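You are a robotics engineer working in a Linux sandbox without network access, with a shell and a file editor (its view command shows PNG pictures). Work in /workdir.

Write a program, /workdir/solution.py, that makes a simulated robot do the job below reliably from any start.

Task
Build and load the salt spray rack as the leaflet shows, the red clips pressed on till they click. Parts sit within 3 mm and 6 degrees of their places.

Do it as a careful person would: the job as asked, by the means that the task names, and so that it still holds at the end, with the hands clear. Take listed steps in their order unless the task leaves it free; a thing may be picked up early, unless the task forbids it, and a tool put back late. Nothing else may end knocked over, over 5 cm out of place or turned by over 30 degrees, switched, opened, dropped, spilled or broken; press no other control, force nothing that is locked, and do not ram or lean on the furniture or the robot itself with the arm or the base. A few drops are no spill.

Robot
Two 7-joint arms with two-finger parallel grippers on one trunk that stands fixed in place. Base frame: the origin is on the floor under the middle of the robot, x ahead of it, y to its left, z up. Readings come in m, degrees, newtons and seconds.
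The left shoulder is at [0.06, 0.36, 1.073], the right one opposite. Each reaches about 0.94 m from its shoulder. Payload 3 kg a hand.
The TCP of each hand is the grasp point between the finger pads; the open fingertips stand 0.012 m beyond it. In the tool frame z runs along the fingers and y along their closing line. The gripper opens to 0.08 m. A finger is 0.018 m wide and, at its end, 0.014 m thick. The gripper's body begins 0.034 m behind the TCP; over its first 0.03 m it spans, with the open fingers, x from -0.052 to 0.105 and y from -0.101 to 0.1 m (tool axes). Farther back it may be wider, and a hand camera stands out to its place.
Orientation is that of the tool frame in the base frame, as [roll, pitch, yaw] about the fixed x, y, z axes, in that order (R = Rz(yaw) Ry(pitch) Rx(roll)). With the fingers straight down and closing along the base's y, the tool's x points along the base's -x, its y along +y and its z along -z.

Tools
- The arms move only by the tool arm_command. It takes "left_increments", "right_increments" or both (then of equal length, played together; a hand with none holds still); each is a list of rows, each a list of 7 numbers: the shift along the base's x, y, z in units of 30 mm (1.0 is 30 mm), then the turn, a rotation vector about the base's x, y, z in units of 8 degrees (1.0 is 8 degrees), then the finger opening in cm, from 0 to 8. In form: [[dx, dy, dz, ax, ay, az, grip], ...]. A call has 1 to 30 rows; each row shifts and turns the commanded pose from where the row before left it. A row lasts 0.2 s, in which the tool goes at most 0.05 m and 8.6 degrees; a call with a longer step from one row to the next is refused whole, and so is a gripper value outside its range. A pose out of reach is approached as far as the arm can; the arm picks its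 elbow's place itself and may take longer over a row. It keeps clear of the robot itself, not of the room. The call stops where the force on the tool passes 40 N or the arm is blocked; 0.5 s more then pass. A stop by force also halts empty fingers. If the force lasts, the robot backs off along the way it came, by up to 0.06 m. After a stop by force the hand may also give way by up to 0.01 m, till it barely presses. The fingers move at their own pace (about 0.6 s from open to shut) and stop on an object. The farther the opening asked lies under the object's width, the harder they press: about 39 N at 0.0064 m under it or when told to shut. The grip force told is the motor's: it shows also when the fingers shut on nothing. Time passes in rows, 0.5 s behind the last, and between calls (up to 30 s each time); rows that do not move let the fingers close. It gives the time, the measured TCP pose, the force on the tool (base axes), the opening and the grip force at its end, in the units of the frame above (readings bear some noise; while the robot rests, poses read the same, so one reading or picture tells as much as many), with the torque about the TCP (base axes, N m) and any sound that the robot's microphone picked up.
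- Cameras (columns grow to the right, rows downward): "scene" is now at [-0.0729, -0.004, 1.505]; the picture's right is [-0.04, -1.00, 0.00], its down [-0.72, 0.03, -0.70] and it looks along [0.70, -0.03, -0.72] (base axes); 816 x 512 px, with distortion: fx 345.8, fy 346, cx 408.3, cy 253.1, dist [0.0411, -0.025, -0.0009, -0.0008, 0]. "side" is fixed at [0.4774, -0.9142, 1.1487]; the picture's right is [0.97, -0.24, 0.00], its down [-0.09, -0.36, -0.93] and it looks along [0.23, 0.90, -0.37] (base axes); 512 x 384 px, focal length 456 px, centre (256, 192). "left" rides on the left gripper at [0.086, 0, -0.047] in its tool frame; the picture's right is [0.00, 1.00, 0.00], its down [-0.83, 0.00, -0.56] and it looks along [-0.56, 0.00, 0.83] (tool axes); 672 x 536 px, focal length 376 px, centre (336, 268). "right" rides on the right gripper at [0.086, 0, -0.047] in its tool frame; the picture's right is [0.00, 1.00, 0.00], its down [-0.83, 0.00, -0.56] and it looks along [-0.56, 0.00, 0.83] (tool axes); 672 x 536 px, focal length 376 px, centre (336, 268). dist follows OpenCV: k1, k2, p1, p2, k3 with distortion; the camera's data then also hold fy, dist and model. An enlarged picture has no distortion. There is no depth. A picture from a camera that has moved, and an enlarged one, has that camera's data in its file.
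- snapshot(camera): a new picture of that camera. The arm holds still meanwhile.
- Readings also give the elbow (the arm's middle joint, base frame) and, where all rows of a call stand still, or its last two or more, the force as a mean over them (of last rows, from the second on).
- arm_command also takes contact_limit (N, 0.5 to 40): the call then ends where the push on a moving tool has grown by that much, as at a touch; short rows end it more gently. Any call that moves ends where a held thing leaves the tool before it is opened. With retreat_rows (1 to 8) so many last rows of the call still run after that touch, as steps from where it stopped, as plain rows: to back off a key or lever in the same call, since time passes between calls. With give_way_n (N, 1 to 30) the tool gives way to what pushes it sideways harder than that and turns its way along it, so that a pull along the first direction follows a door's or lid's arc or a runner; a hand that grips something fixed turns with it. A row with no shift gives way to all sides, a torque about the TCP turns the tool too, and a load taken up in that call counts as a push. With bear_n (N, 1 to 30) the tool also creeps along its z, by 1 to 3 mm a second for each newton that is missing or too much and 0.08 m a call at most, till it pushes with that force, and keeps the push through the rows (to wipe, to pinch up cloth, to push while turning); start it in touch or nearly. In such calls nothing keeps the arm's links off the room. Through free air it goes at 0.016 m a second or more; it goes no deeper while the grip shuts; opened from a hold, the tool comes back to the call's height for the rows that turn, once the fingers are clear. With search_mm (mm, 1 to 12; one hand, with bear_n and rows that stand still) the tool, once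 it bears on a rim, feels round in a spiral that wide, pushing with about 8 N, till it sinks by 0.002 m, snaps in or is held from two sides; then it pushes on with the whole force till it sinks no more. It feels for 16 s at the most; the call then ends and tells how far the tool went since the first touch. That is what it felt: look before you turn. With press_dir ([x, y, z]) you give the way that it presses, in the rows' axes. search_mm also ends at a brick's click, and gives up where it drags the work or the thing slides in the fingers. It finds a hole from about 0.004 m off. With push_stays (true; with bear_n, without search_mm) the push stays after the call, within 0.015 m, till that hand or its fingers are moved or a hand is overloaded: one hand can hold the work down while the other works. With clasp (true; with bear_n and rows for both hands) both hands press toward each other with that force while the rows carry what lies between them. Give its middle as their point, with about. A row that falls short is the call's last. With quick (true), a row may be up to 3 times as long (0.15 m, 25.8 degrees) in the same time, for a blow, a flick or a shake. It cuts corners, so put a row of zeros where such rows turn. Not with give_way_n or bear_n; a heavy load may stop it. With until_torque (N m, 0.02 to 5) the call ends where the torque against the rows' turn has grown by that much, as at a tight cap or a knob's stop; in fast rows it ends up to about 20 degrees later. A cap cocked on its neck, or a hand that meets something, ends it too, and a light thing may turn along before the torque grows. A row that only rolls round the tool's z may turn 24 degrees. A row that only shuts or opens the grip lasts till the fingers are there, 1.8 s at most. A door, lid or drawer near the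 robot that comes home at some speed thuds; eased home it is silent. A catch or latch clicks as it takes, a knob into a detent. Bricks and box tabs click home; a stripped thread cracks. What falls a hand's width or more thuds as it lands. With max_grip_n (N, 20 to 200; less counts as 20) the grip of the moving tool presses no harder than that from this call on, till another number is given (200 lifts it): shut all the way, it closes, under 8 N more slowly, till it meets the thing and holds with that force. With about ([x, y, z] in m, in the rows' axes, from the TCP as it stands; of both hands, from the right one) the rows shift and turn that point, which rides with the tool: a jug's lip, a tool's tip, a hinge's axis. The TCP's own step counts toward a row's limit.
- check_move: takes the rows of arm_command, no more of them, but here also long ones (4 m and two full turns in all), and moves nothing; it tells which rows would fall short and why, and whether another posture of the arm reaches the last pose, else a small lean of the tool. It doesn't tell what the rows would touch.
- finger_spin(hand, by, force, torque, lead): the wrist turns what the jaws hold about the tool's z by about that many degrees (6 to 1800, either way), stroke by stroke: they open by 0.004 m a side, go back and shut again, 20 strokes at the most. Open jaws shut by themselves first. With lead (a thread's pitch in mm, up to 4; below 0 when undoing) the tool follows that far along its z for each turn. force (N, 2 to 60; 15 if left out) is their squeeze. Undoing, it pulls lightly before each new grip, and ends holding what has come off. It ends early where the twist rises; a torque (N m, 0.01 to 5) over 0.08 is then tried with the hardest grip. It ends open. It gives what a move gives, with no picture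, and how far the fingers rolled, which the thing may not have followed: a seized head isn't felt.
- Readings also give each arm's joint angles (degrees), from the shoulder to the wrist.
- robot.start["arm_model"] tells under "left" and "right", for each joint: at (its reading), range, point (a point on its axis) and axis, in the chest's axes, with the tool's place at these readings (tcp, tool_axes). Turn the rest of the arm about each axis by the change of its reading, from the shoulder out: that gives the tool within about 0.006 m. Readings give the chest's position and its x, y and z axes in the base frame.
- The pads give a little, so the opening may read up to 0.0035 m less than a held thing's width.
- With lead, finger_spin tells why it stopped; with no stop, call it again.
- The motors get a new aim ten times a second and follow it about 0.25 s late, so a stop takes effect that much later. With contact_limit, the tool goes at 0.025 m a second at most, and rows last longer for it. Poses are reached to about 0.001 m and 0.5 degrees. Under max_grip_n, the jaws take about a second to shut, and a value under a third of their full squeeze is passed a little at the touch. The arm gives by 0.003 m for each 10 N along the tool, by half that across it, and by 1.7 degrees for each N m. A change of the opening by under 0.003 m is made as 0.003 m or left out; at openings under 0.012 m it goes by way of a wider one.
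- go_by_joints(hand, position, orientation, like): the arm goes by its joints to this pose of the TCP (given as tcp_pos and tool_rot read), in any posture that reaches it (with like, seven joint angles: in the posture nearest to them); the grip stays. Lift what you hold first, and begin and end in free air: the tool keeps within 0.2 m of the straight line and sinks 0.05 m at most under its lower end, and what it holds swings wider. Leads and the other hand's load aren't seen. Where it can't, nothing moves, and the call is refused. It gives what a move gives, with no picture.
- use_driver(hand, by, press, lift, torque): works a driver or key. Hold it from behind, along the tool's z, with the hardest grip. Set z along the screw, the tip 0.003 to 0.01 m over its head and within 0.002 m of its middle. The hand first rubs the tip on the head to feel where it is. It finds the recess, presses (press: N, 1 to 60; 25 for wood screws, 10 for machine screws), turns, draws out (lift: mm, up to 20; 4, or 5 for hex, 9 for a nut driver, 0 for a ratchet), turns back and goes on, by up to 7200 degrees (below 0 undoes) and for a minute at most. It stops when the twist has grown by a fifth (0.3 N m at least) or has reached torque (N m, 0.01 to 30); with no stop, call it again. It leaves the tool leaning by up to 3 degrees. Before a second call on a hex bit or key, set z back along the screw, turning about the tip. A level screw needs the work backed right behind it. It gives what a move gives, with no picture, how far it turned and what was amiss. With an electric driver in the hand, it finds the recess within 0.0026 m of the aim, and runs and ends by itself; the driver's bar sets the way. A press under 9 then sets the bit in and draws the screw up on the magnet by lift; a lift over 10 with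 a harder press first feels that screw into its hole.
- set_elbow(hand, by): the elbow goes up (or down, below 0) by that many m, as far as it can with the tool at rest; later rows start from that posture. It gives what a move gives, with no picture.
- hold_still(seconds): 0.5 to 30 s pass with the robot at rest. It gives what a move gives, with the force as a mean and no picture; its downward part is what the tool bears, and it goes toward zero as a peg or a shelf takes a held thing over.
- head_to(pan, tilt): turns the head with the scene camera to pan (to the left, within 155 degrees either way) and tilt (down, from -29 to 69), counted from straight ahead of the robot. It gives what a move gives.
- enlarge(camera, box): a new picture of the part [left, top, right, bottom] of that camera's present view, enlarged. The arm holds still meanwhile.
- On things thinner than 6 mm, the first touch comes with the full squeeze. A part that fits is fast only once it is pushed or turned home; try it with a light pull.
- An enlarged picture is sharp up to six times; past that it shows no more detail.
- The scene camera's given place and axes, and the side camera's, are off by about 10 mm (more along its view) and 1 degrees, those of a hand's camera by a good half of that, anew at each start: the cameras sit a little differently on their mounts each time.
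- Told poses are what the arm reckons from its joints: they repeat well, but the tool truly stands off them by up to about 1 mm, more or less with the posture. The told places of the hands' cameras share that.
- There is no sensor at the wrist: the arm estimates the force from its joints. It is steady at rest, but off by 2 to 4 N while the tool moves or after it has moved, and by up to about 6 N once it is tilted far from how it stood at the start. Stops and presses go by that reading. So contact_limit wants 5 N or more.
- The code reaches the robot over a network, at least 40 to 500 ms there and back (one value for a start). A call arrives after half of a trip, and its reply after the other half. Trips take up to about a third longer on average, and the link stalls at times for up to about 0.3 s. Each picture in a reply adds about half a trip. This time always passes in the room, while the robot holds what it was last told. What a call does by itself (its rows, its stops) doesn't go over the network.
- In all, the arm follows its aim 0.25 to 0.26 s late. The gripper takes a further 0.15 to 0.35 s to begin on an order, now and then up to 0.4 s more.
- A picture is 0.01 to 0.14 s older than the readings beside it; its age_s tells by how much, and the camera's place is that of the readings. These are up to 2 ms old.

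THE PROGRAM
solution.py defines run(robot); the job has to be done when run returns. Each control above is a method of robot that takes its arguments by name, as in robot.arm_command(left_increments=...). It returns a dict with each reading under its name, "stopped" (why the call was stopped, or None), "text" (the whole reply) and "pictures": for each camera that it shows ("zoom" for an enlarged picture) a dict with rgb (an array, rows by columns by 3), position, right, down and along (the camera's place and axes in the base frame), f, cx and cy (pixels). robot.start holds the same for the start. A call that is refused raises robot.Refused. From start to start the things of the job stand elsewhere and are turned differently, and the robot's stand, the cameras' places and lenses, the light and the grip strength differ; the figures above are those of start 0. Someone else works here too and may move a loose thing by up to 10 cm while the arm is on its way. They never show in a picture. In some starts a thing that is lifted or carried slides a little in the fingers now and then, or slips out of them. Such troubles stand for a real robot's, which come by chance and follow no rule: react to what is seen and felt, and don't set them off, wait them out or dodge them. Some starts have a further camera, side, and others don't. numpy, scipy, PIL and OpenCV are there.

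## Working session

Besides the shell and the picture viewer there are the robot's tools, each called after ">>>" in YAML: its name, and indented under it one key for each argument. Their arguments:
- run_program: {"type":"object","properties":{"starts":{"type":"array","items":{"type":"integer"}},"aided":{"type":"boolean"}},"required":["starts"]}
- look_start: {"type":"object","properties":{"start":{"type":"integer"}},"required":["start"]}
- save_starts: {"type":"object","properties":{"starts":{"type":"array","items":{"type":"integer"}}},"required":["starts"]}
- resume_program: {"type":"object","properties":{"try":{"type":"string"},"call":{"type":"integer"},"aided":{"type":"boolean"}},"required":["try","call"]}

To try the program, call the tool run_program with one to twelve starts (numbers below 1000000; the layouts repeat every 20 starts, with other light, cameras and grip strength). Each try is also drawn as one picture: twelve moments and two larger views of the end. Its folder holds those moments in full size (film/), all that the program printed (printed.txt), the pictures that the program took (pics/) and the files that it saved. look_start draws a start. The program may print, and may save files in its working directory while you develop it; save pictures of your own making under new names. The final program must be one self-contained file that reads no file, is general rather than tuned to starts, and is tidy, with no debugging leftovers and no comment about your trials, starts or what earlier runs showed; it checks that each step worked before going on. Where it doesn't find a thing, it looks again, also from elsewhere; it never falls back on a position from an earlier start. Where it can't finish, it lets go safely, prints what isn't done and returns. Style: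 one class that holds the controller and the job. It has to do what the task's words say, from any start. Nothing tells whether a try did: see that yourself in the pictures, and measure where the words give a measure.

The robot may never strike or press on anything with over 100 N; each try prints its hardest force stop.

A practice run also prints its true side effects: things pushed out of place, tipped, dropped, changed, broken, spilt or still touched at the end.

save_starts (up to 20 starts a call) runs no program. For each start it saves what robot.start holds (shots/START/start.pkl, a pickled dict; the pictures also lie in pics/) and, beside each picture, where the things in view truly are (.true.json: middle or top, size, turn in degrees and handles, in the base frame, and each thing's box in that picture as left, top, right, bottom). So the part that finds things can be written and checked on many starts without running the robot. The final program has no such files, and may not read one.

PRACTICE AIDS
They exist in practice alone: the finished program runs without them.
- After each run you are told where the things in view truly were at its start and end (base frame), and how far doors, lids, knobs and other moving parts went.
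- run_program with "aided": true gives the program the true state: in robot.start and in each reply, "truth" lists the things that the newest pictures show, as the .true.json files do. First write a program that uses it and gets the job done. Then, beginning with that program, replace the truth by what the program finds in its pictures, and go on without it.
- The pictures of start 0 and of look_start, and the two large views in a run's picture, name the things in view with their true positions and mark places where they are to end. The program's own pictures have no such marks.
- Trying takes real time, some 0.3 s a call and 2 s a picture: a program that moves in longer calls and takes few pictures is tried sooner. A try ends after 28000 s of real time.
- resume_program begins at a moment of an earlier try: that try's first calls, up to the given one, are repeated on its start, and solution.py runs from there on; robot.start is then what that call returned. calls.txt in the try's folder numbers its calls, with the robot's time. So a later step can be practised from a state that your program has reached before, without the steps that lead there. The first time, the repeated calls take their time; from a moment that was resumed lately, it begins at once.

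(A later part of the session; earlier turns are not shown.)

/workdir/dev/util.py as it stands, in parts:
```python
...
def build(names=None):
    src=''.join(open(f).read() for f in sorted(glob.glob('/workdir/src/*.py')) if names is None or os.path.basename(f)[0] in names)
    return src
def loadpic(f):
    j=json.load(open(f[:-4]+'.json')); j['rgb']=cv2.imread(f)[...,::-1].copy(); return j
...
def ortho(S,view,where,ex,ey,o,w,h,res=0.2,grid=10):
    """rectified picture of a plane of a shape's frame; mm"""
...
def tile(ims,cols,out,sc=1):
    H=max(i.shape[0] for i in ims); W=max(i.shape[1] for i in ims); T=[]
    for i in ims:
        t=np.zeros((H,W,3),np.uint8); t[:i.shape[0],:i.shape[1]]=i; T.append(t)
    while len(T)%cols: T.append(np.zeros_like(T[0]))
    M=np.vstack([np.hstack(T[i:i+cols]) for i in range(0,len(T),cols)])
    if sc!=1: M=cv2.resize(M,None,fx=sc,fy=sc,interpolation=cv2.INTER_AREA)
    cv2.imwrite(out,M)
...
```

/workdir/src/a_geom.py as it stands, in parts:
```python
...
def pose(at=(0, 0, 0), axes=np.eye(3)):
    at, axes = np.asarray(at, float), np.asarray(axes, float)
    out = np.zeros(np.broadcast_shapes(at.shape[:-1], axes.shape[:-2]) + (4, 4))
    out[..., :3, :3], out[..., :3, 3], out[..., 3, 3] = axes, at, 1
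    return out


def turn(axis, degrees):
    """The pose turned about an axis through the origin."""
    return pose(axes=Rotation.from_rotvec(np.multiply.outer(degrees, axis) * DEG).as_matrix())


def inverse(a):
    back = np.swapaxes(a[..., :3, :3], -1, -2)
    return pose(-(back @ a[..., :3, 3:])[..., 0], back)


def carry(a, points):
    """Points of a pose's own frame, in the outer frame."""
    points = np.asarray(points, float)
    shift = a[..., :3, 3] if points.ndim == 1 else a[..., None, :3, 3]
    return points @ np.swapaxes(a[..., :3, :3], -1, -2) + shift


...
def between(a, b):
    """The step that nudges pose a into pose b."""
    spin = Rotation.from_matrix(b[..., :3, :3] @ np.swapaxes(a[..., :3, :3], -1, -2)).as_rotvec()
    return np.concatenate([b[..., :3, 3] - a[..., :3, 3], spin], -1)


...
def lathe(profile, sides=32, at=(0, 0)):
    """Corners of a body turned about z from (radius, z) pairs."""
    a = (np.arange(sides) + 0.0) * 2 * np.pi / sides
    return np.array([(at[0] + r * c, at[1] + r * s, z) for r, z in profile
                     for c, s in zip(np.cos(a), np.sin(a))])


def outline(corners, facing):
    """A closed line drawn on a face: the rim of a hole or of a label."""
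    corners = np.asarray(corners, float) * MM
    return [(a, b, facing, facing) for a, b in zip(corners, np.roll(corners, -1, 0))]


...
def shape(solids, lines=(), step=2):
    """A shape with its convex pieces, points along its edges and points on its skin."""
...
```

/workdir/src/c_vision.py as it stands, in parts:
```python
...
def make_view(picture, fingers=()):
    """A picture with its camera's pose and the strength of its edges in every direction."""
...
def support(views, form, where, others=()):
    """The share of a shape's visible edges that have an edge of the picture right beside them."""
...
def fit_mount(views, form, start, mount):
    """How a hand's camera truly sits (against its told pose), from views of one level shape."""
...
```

View /workdir/tmp/a.png

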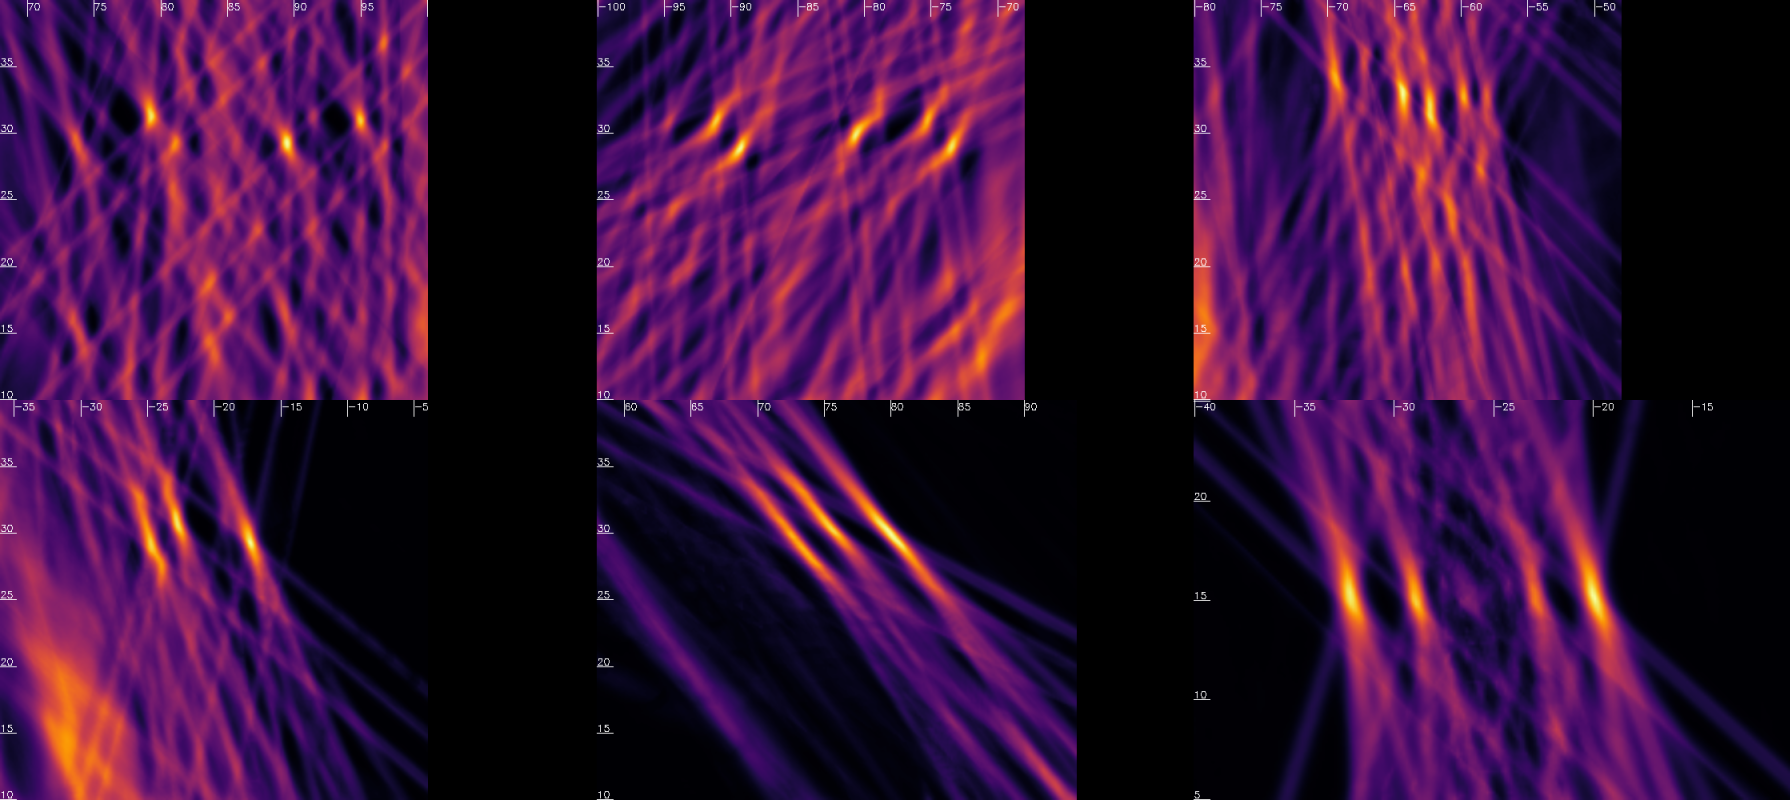

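```bash
cd /workdir/dev; cat > m3.py <<'E'
from util import *
S={}; exec(build('ac'),S); globals().update(S)
M={}
def V(n,run='004_start17',h=None):
    p=loadpic(f'/workdir/runs/{run}/{n}.png'); v=make_view(p); v.raw=p['rgb']
    if h: v.camera=v.told@M[h]
    return v
views=[V(f'b{i}') for i in range(8)]+[V('fing8')]
form=shape([box(180,230,(0,14))],step=4)
M['l'],w=fit_mount(views,form,pose((0.79,0.1,0.74)),np.eye(4))
A=np.arange
board=shape([box(260,220,(0,8))],step=4)
fv=[V(n,h='l') for n in ('fb0','fb1','fb2')]
fb,s=fit(fv,board,pose((0.745,0.38,0.74))@turn(Z,1),8*MM,slack=[.01,.01,.001,1e-4,1e-4,.1]); print(between(np.eye(4),fb),s)
sv=[V(n) for n in ('sb0','sb1','sb2')]
M['r'],sb=fit_mount(sv,board,pose((0.75,-0.16,0.74)),np.eye(4)); print(between(np.eye(4),sb),between(np.eye(4),M['r']),support(sv,board,sb))
if __name__=='__main__':
  ims=[ortho(S,fv[0],fb,X,-Y,(0,0,20),280,240,0.33),ortho(S,sv[0],sb,X,-Y,(0,0,32),280,240,0.33),ortho(S,fv[2],fb,X,-Y,(0,0,20),280,240,0.33),ortho(S,sv[2],sb,X,-Y,(0,0,32),280,240,0.33)]
  tile(ims,2,'../tmp/a.png')
E
python3 m3.py
```

```text
[ 7.45353455e-01  3.79983071e-01  7.40411965e-01  1.08806101e-07
 -9.54939655e-06  2.26125429e-02] 0.6257369905152524
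[ 7.48155084e-01 -1.58699718e-01  7.38884445e-01  8.28070418e-07
  3.02938756e-07 -1.13097550e-02] [ 0.00067711 -0.00215537 -0.00206997  0.00622158 -0.01590095  0.00996386] 0.817557251908397
```

View /workdir/tmp/a.png

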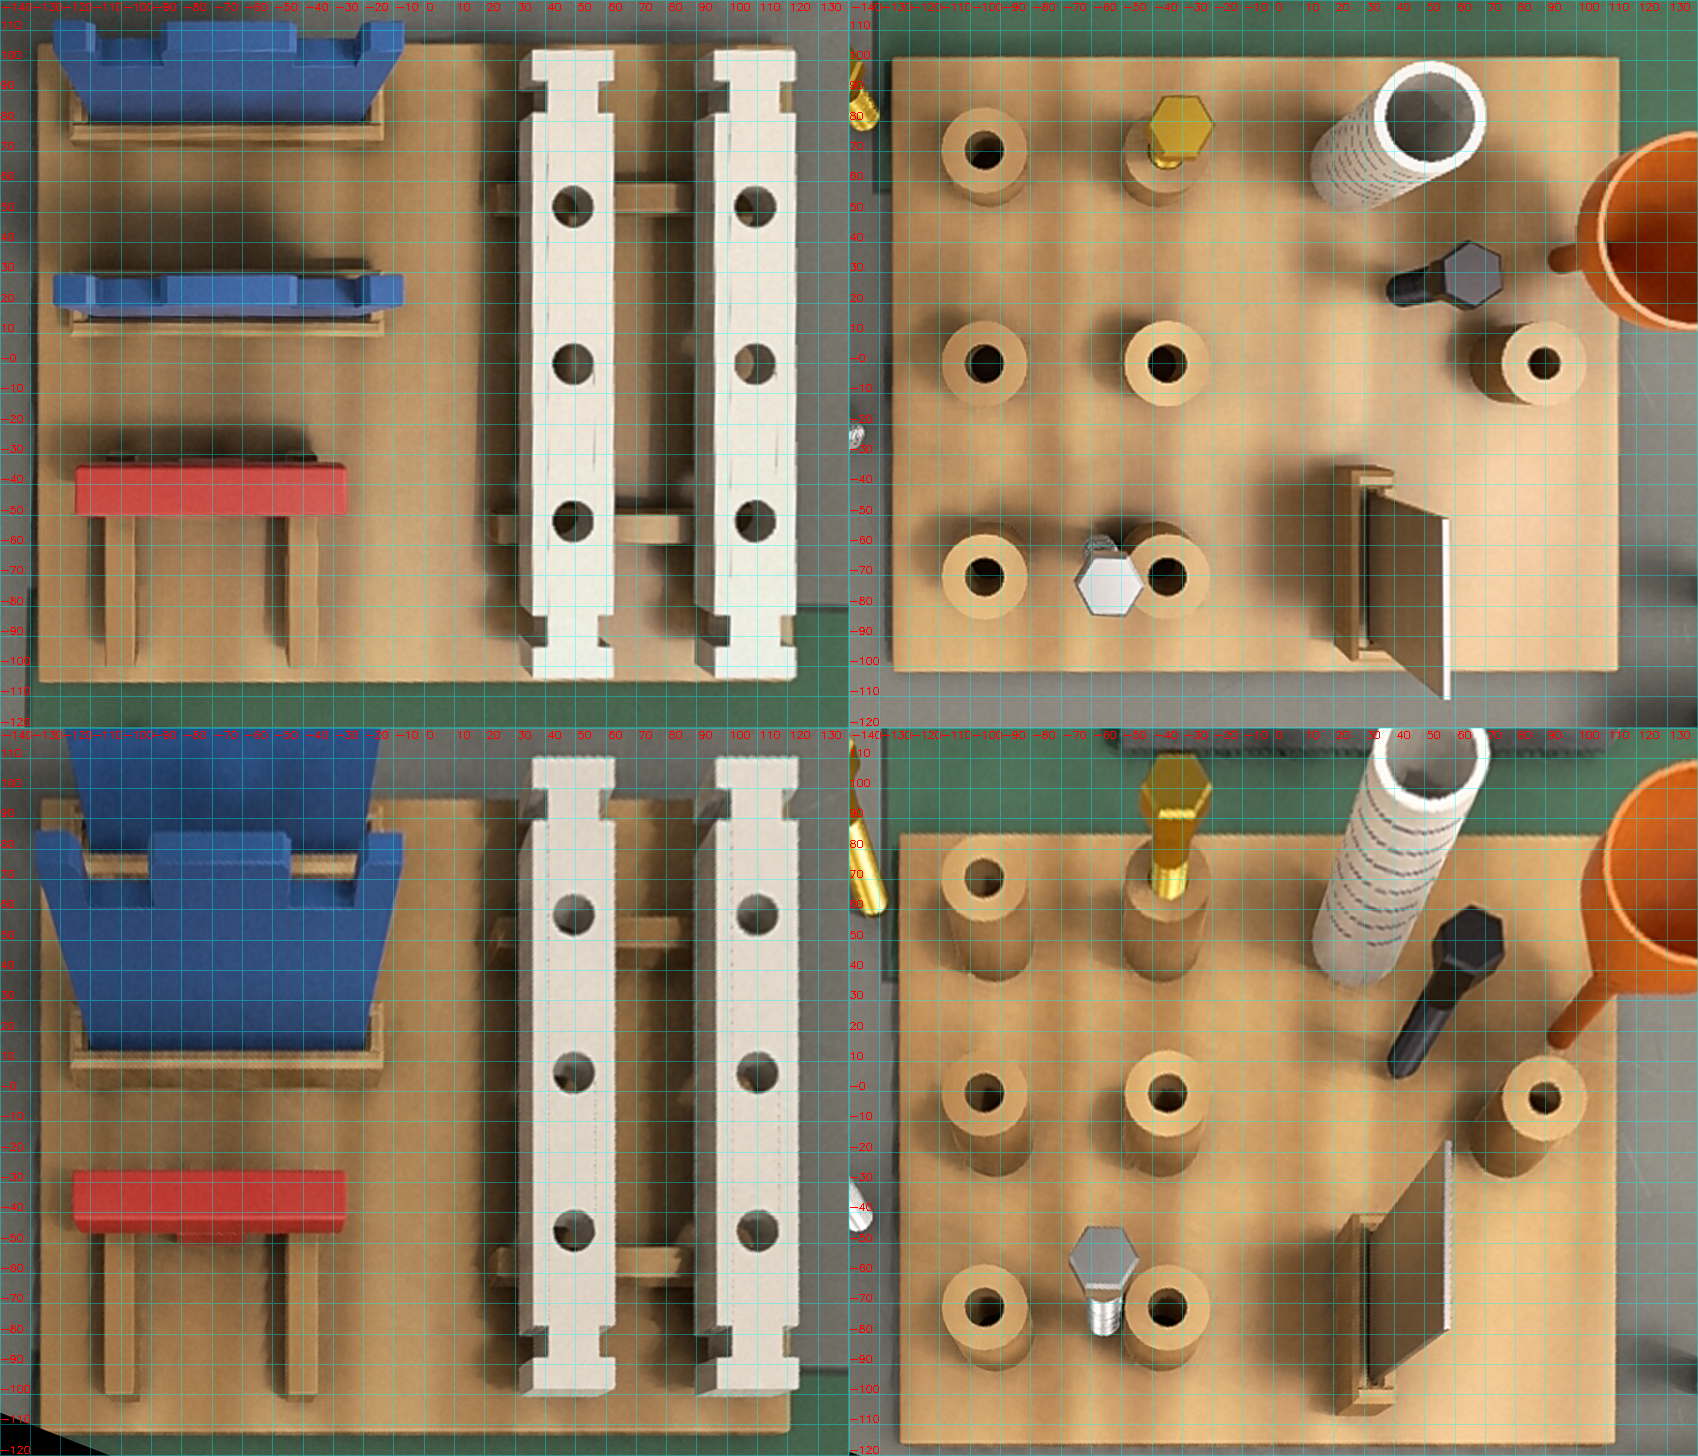

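```bash
cd /workdir/dev; cat > m4.py <<'E'
from m3 import *
import sys
def rep(n,p,s): print(n,np.round(between(np.eye(4),p)*[1e3,1e3,1e3,57.3,57.3,57.3],2),round(s,2))
cheek=shape([box(90,8,(0,62)),box((-45,-37),8,(62,75)),box((37,45),8,(62,75)),box(30,8,(62,75))])
cv=[V(n,h='l') for n in ('ch0','ch1','fb1','fb2')]
c,s=fit(cv,cheek,fb@pose((-0.065,0.085,0.008)),3*MM); rep('cheek',inverse(fb)@c,s)
bar=shape([box(26,160,12),box(16,180,12),box(26,(90,100),12),box(26,(-100,-90),12)],[l for y in(-50,0,50) for l in outline(lathe([(6.5,6)],at=(0,y)),Z)])
bv=[V(n,h='l') for n in ('bar0','fb0','fb1','fb2')]
b,s=fit(bv,bar,fb@pose((0.045,0,0.024)),3*MM); rep('bar',inverse(fb)@b,s)
clip=shape([box(86,16,(0,10)),box(22,(4.5,8),(-10,0)),box(22,(-8,-4.5),(-10,0))])
kv=[V(n,h='l') for n in ('cl0','cl1','fb0','fb2')]
k,s=fit(kv,clip,fb@pose((-0.07,-0.04,0.023)),3*MM); rep('clip',inverse(fb)@k,s)
fun=shape([lathe([(4.5,0),(4.5,25)]),lathe([(4.5,25),(28,53),(28,63)])],outline(lathe([(26.3,63)]),Z))
uv=[V(n,h='r') for n in ('fun0','fun1','sb1','sb2')]
u,s=fit(uv,fun,pose((0.859,-0.123,0.748)),5*MM); rep('fun',u,s)
bolt=shape([lathe([(6,0),(6,45)]),lathe([(10.39,45),(10.39,52.5)],6)])
ov=[V(n,h='r') for n in ('bolt0','bolt1')]
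o,s=max((fit(ov,bolt,pose((0.603,-0.185,0.74))@turn(Z,a),5*MM) for a in (0,20,40)),key=lambda r:r[1]); rep('bolt',o,s)
def side(v,w,*a,**k):
    d=carry(inverse(w),v.camera[:3,3]); ang=np.degrees(np.arctan2(d[1],d[0]))
    return ortho(S,v,w@turn(Z,ang),Y,-Z,*a,**k)
ims=[ortho(S,cv[0],c,X,-Z,(0,4,55),100,50,0.12,5),ortho(S,bv[0],b,-Y,-X,(0,-70,6),80,40,0.1,5),ortho(S,kv[0],k,X,-Z,(0,-8,0),100,40,0.12,5),
 side(uv[0],u,(0,0,35),70,75,0.16,5), ]
ims[3]=np.hstack([ims[3],cv2.resize(side(ov[0],o,(0,0,27),40,75,0.16,5),(250,ims[3].shape[0]))])
tile(ims,2,'../tmp/a.png')
E
python3 m4.py
```

```text
[ 7.45353455e-01  3.79983071e-01  7.40411965e-01  1.08806101e-07
 -9.54939655e-06  2.26125429e-02] 0.6257369905152524
[ 7.48155084e-01 -1.58699718e-01  7.38884445e-01  8.28070418e-07
  3.02938756e-07 -1.13097550e-02] [ 0.00067711 -0.00215537 -0.00206997  0.00622158 -0.01590095  0.00996386] 0.817557251908397
cheek [-6.486e+01  8.599e+01  8.270e+00  9.000e-01 -0.000e+00 -7.000e-02] 0.71
bar [45.18  0.14 23.94 -0.15 -0.2   0.12] 0.94
clip [-7.005e+01 -4.007e+01  2.278e+01  4.000e-01 -4.000e-02 -3.000e-02] 0.92
fun [ 8.5655e+02 -1.2296e+02  7.4783e+02  3.5000e-01  2.7000e-01  1.0400e+00] 0.76
bolt [ 6.0207e+02 -1.8368e+02  7.3890e+02 -1.4000e-01 -1.2000e-01  2.4720e+01] 0.91
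```

View /workdir/tmp/a.png

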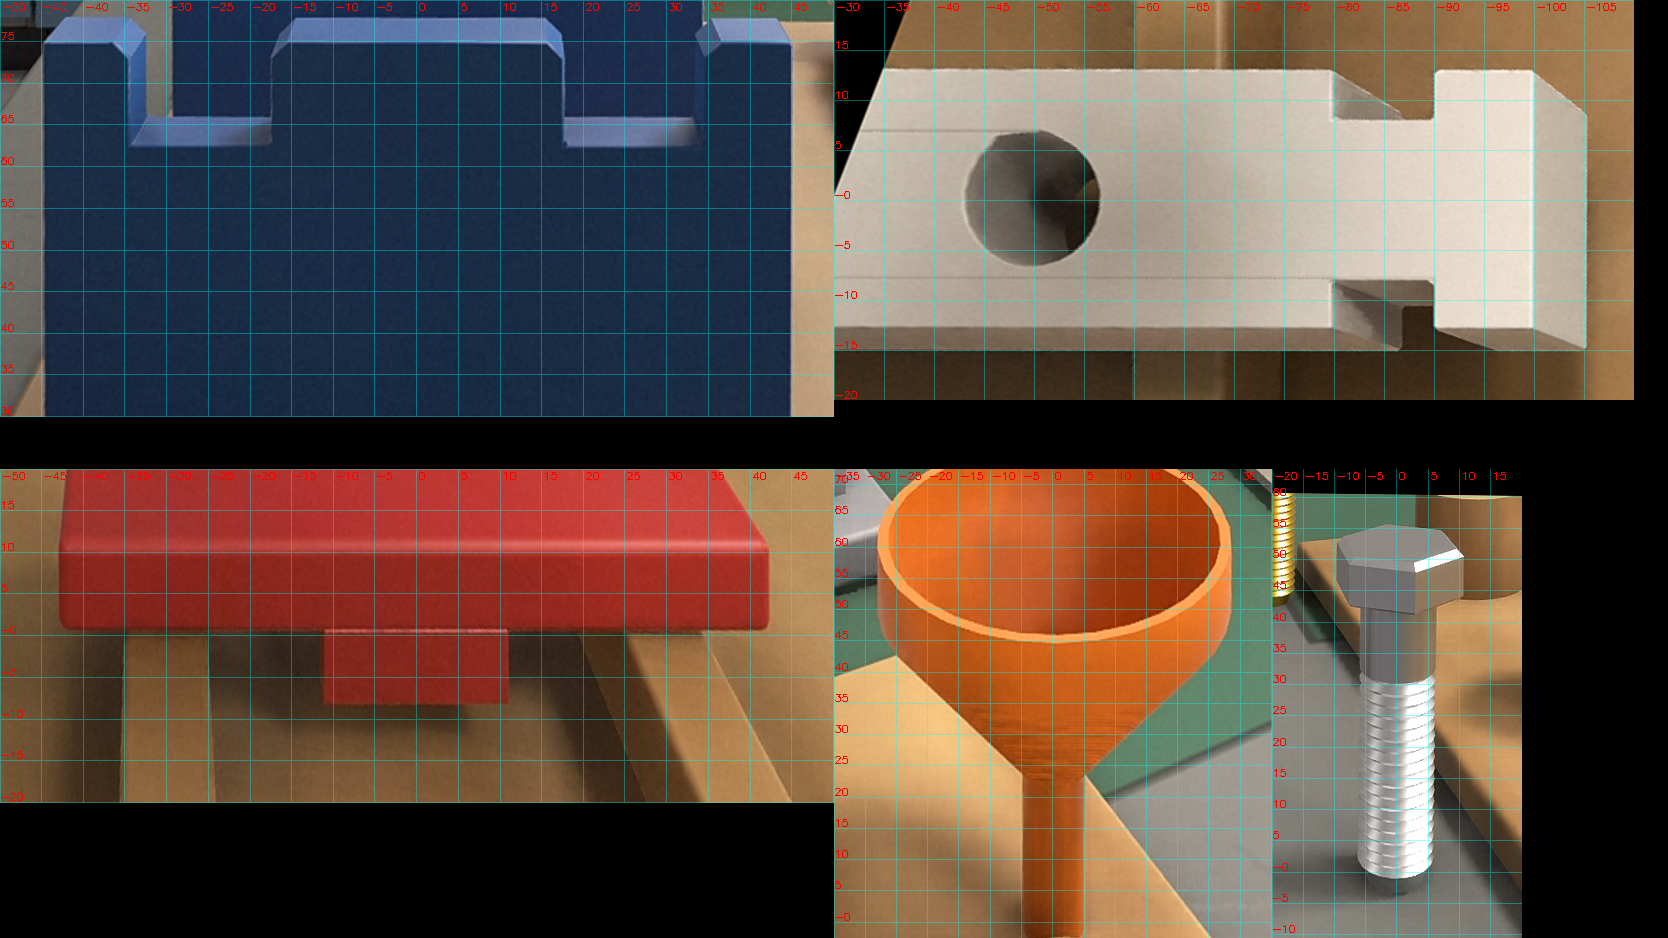

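```bash
cd /workdir/dev; cat > m5.py <<'E'
from m3 import *
def tool(n,h='left',run='004_start17'):
    r=loadpic(f'/workdir/runs/{run}/{n}.png')['read']; print(n,r[h+'_opening'])
    return pose(r[h+'_tcp_pos'],Rotation.from_euler('xyz',r[h+'_tool_rot'],degrees=True).as_matrix())
a=ortho(S,V('hand2',h='r'),tool('hand2'),Y,Z,(0,0,-35),230,120,0.25)
b=ortho(S,V('hand3',h='r'),tool('hand3'),X,Z,(25,0,-35),190,120,0.25)
c=ortho(S,V('hand1',h='r'),tool('hand1'),Y,Z,(0,0,-140),300,340,0.6,20)
d=ortho(S,V('hand0',h='r'),tool('hand0'),X,Z,(25,0,-140),300,340,0.6,20)
e=ortho(S,V('fing2.5',h='l'),tool('fing2.5'),Y,Z,(9,0,-5),80,50,0.12,5)
tile([a,b],2,'../tmp/a.png'); tile([c,d,e],3,'../tmp/b.png')
A=cv2.imread('../tmp/a.png');B=cv2.imread('../tmp/b.png'); tile([A,B],1,'../tmp/a.png')
E
python3 m5.py
```

```text
[ 7.45353455e-01  3.79983071e-01  7.40411965e-01  1.08806101e-07
 -9.54939655e-06  2.26125429e-02] 0.6257369905152524
[ 7.48155084e-01 -1.58699718e-01  7.38884445e-01  8.28070418e-07
  3.02938756e-07 -1.13097550e-02] [ 0.00067711 -0.00215537 -0.00206997  0.00622158 -0.01590095  0.00996386] 0.817557251908397Traceback (most recent call last):
  File "/workdir/dev/m5.py", line 5, in <module>
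    a=ortho(S,V('hand2',h='r'),tool('hand2'),Y,Z,(0,0,-35),230,120,0.25)
                               ~~~~^^^^^^^^^
  File "/workdir/dev/m5.py", line 3, in tool
    r=loadpic(f'/workdir/runs/{run}/{n}.png')['read']; print(n,r[h+'_opening'])
                                                               ~^^^^^^^^^^^^^^
KeyError: 'left_opening'
```

View /workdir/tmp/a.png

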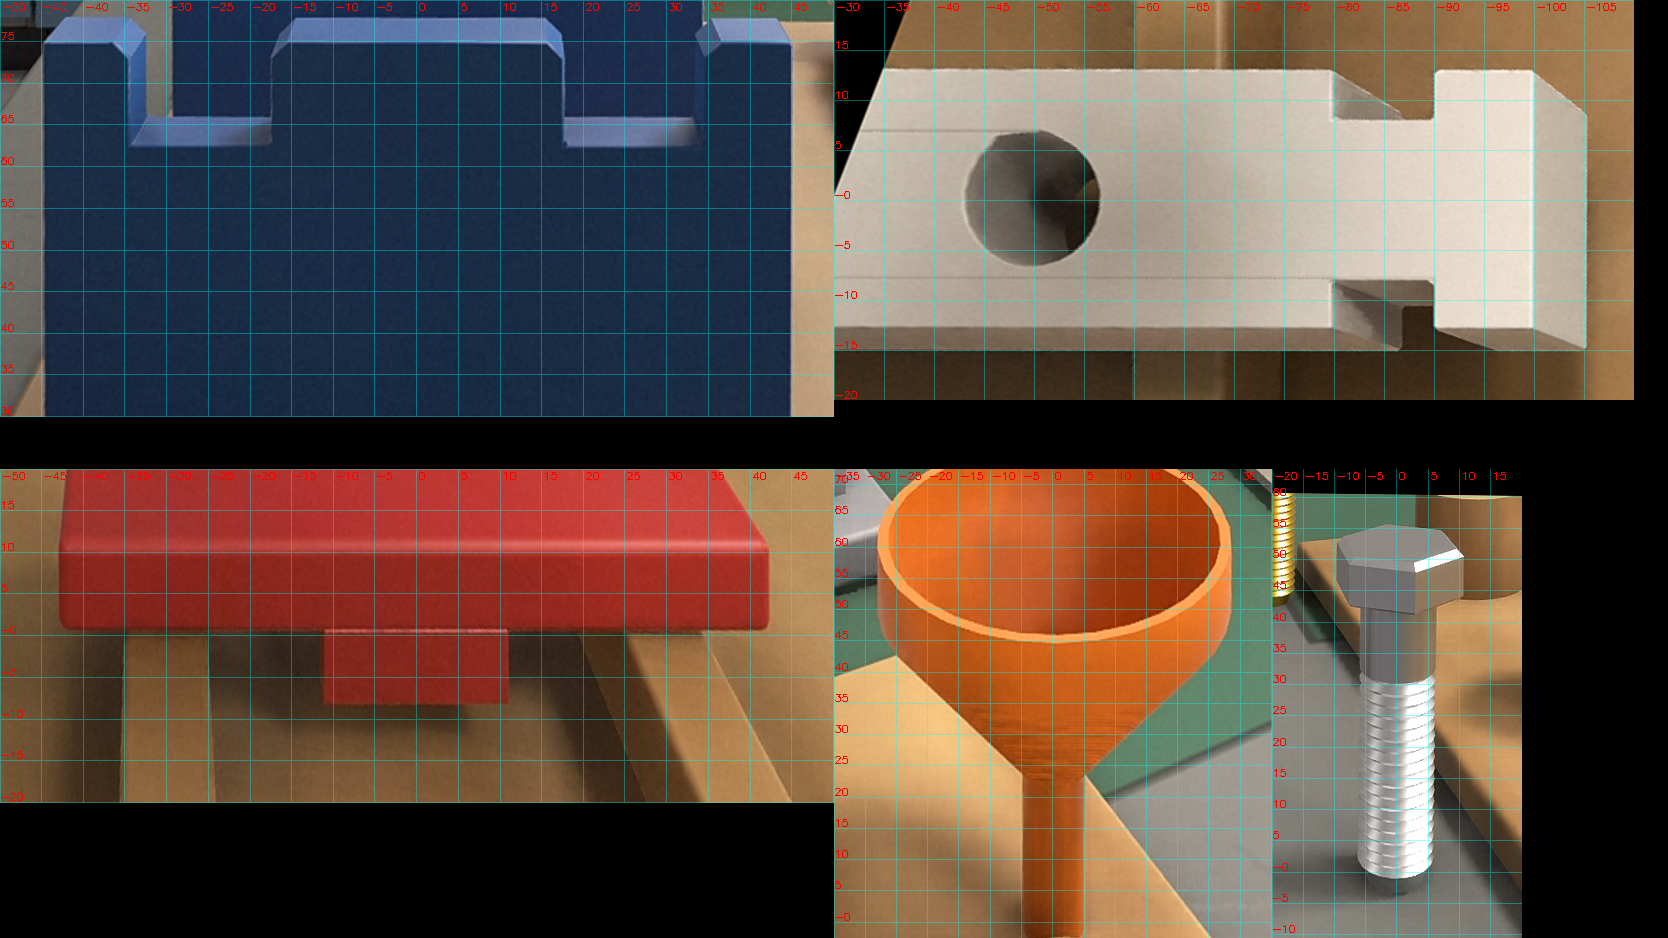

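```bash
cd /workdir/dev; cat > m5.py <<'E'
from m3 import *
D=np.diag([-1.,1,-1]); T0=pose((0.55,0.12,1.05),D); T9=pose((0.55,0.12,1.05))@turn(Z,-90)@pose(axes=D)
a=ortho(S,V('hand2',h='r'),T9,Y,Z,(0,0,-35),230,120,0.28)
b=ortho(S,V('hand3',h='r'),T0,X,Z,(25,0,-35),190,120,0.28)
c=ortho(S,V('hand1',h='r'),T9,Y,Z,(0,0,-140),300,340,0.75,20)
d=ortho(S,V('hand0',h='r'),T0,X,Z,(25,0,-140),300,340,0.75,20)
v=V('fing2.5',h='l'); CAM=pose((0.086,0,-0.047),np.array([[0,1,0],[-0.827,0,-0.562],[-0.562,0,0.827]]).T)
e=ortho(S,v,v.told@inverse(CAM),Y,Z,(9,0,-5),80,50,0.12,5)
tile([a,b],2,'../tmp/a.png'); tile([np.hstack([c,d]),e],2,'../tmp/b.png')
A=cv2.imread('../tmp/a.png');B=cv2.imread('../tmp/b.png'); tile([A,B],1,'../tmp/a.png')
E
python3 m5.py >/dev/null && echo ok
```

```text
ok
```

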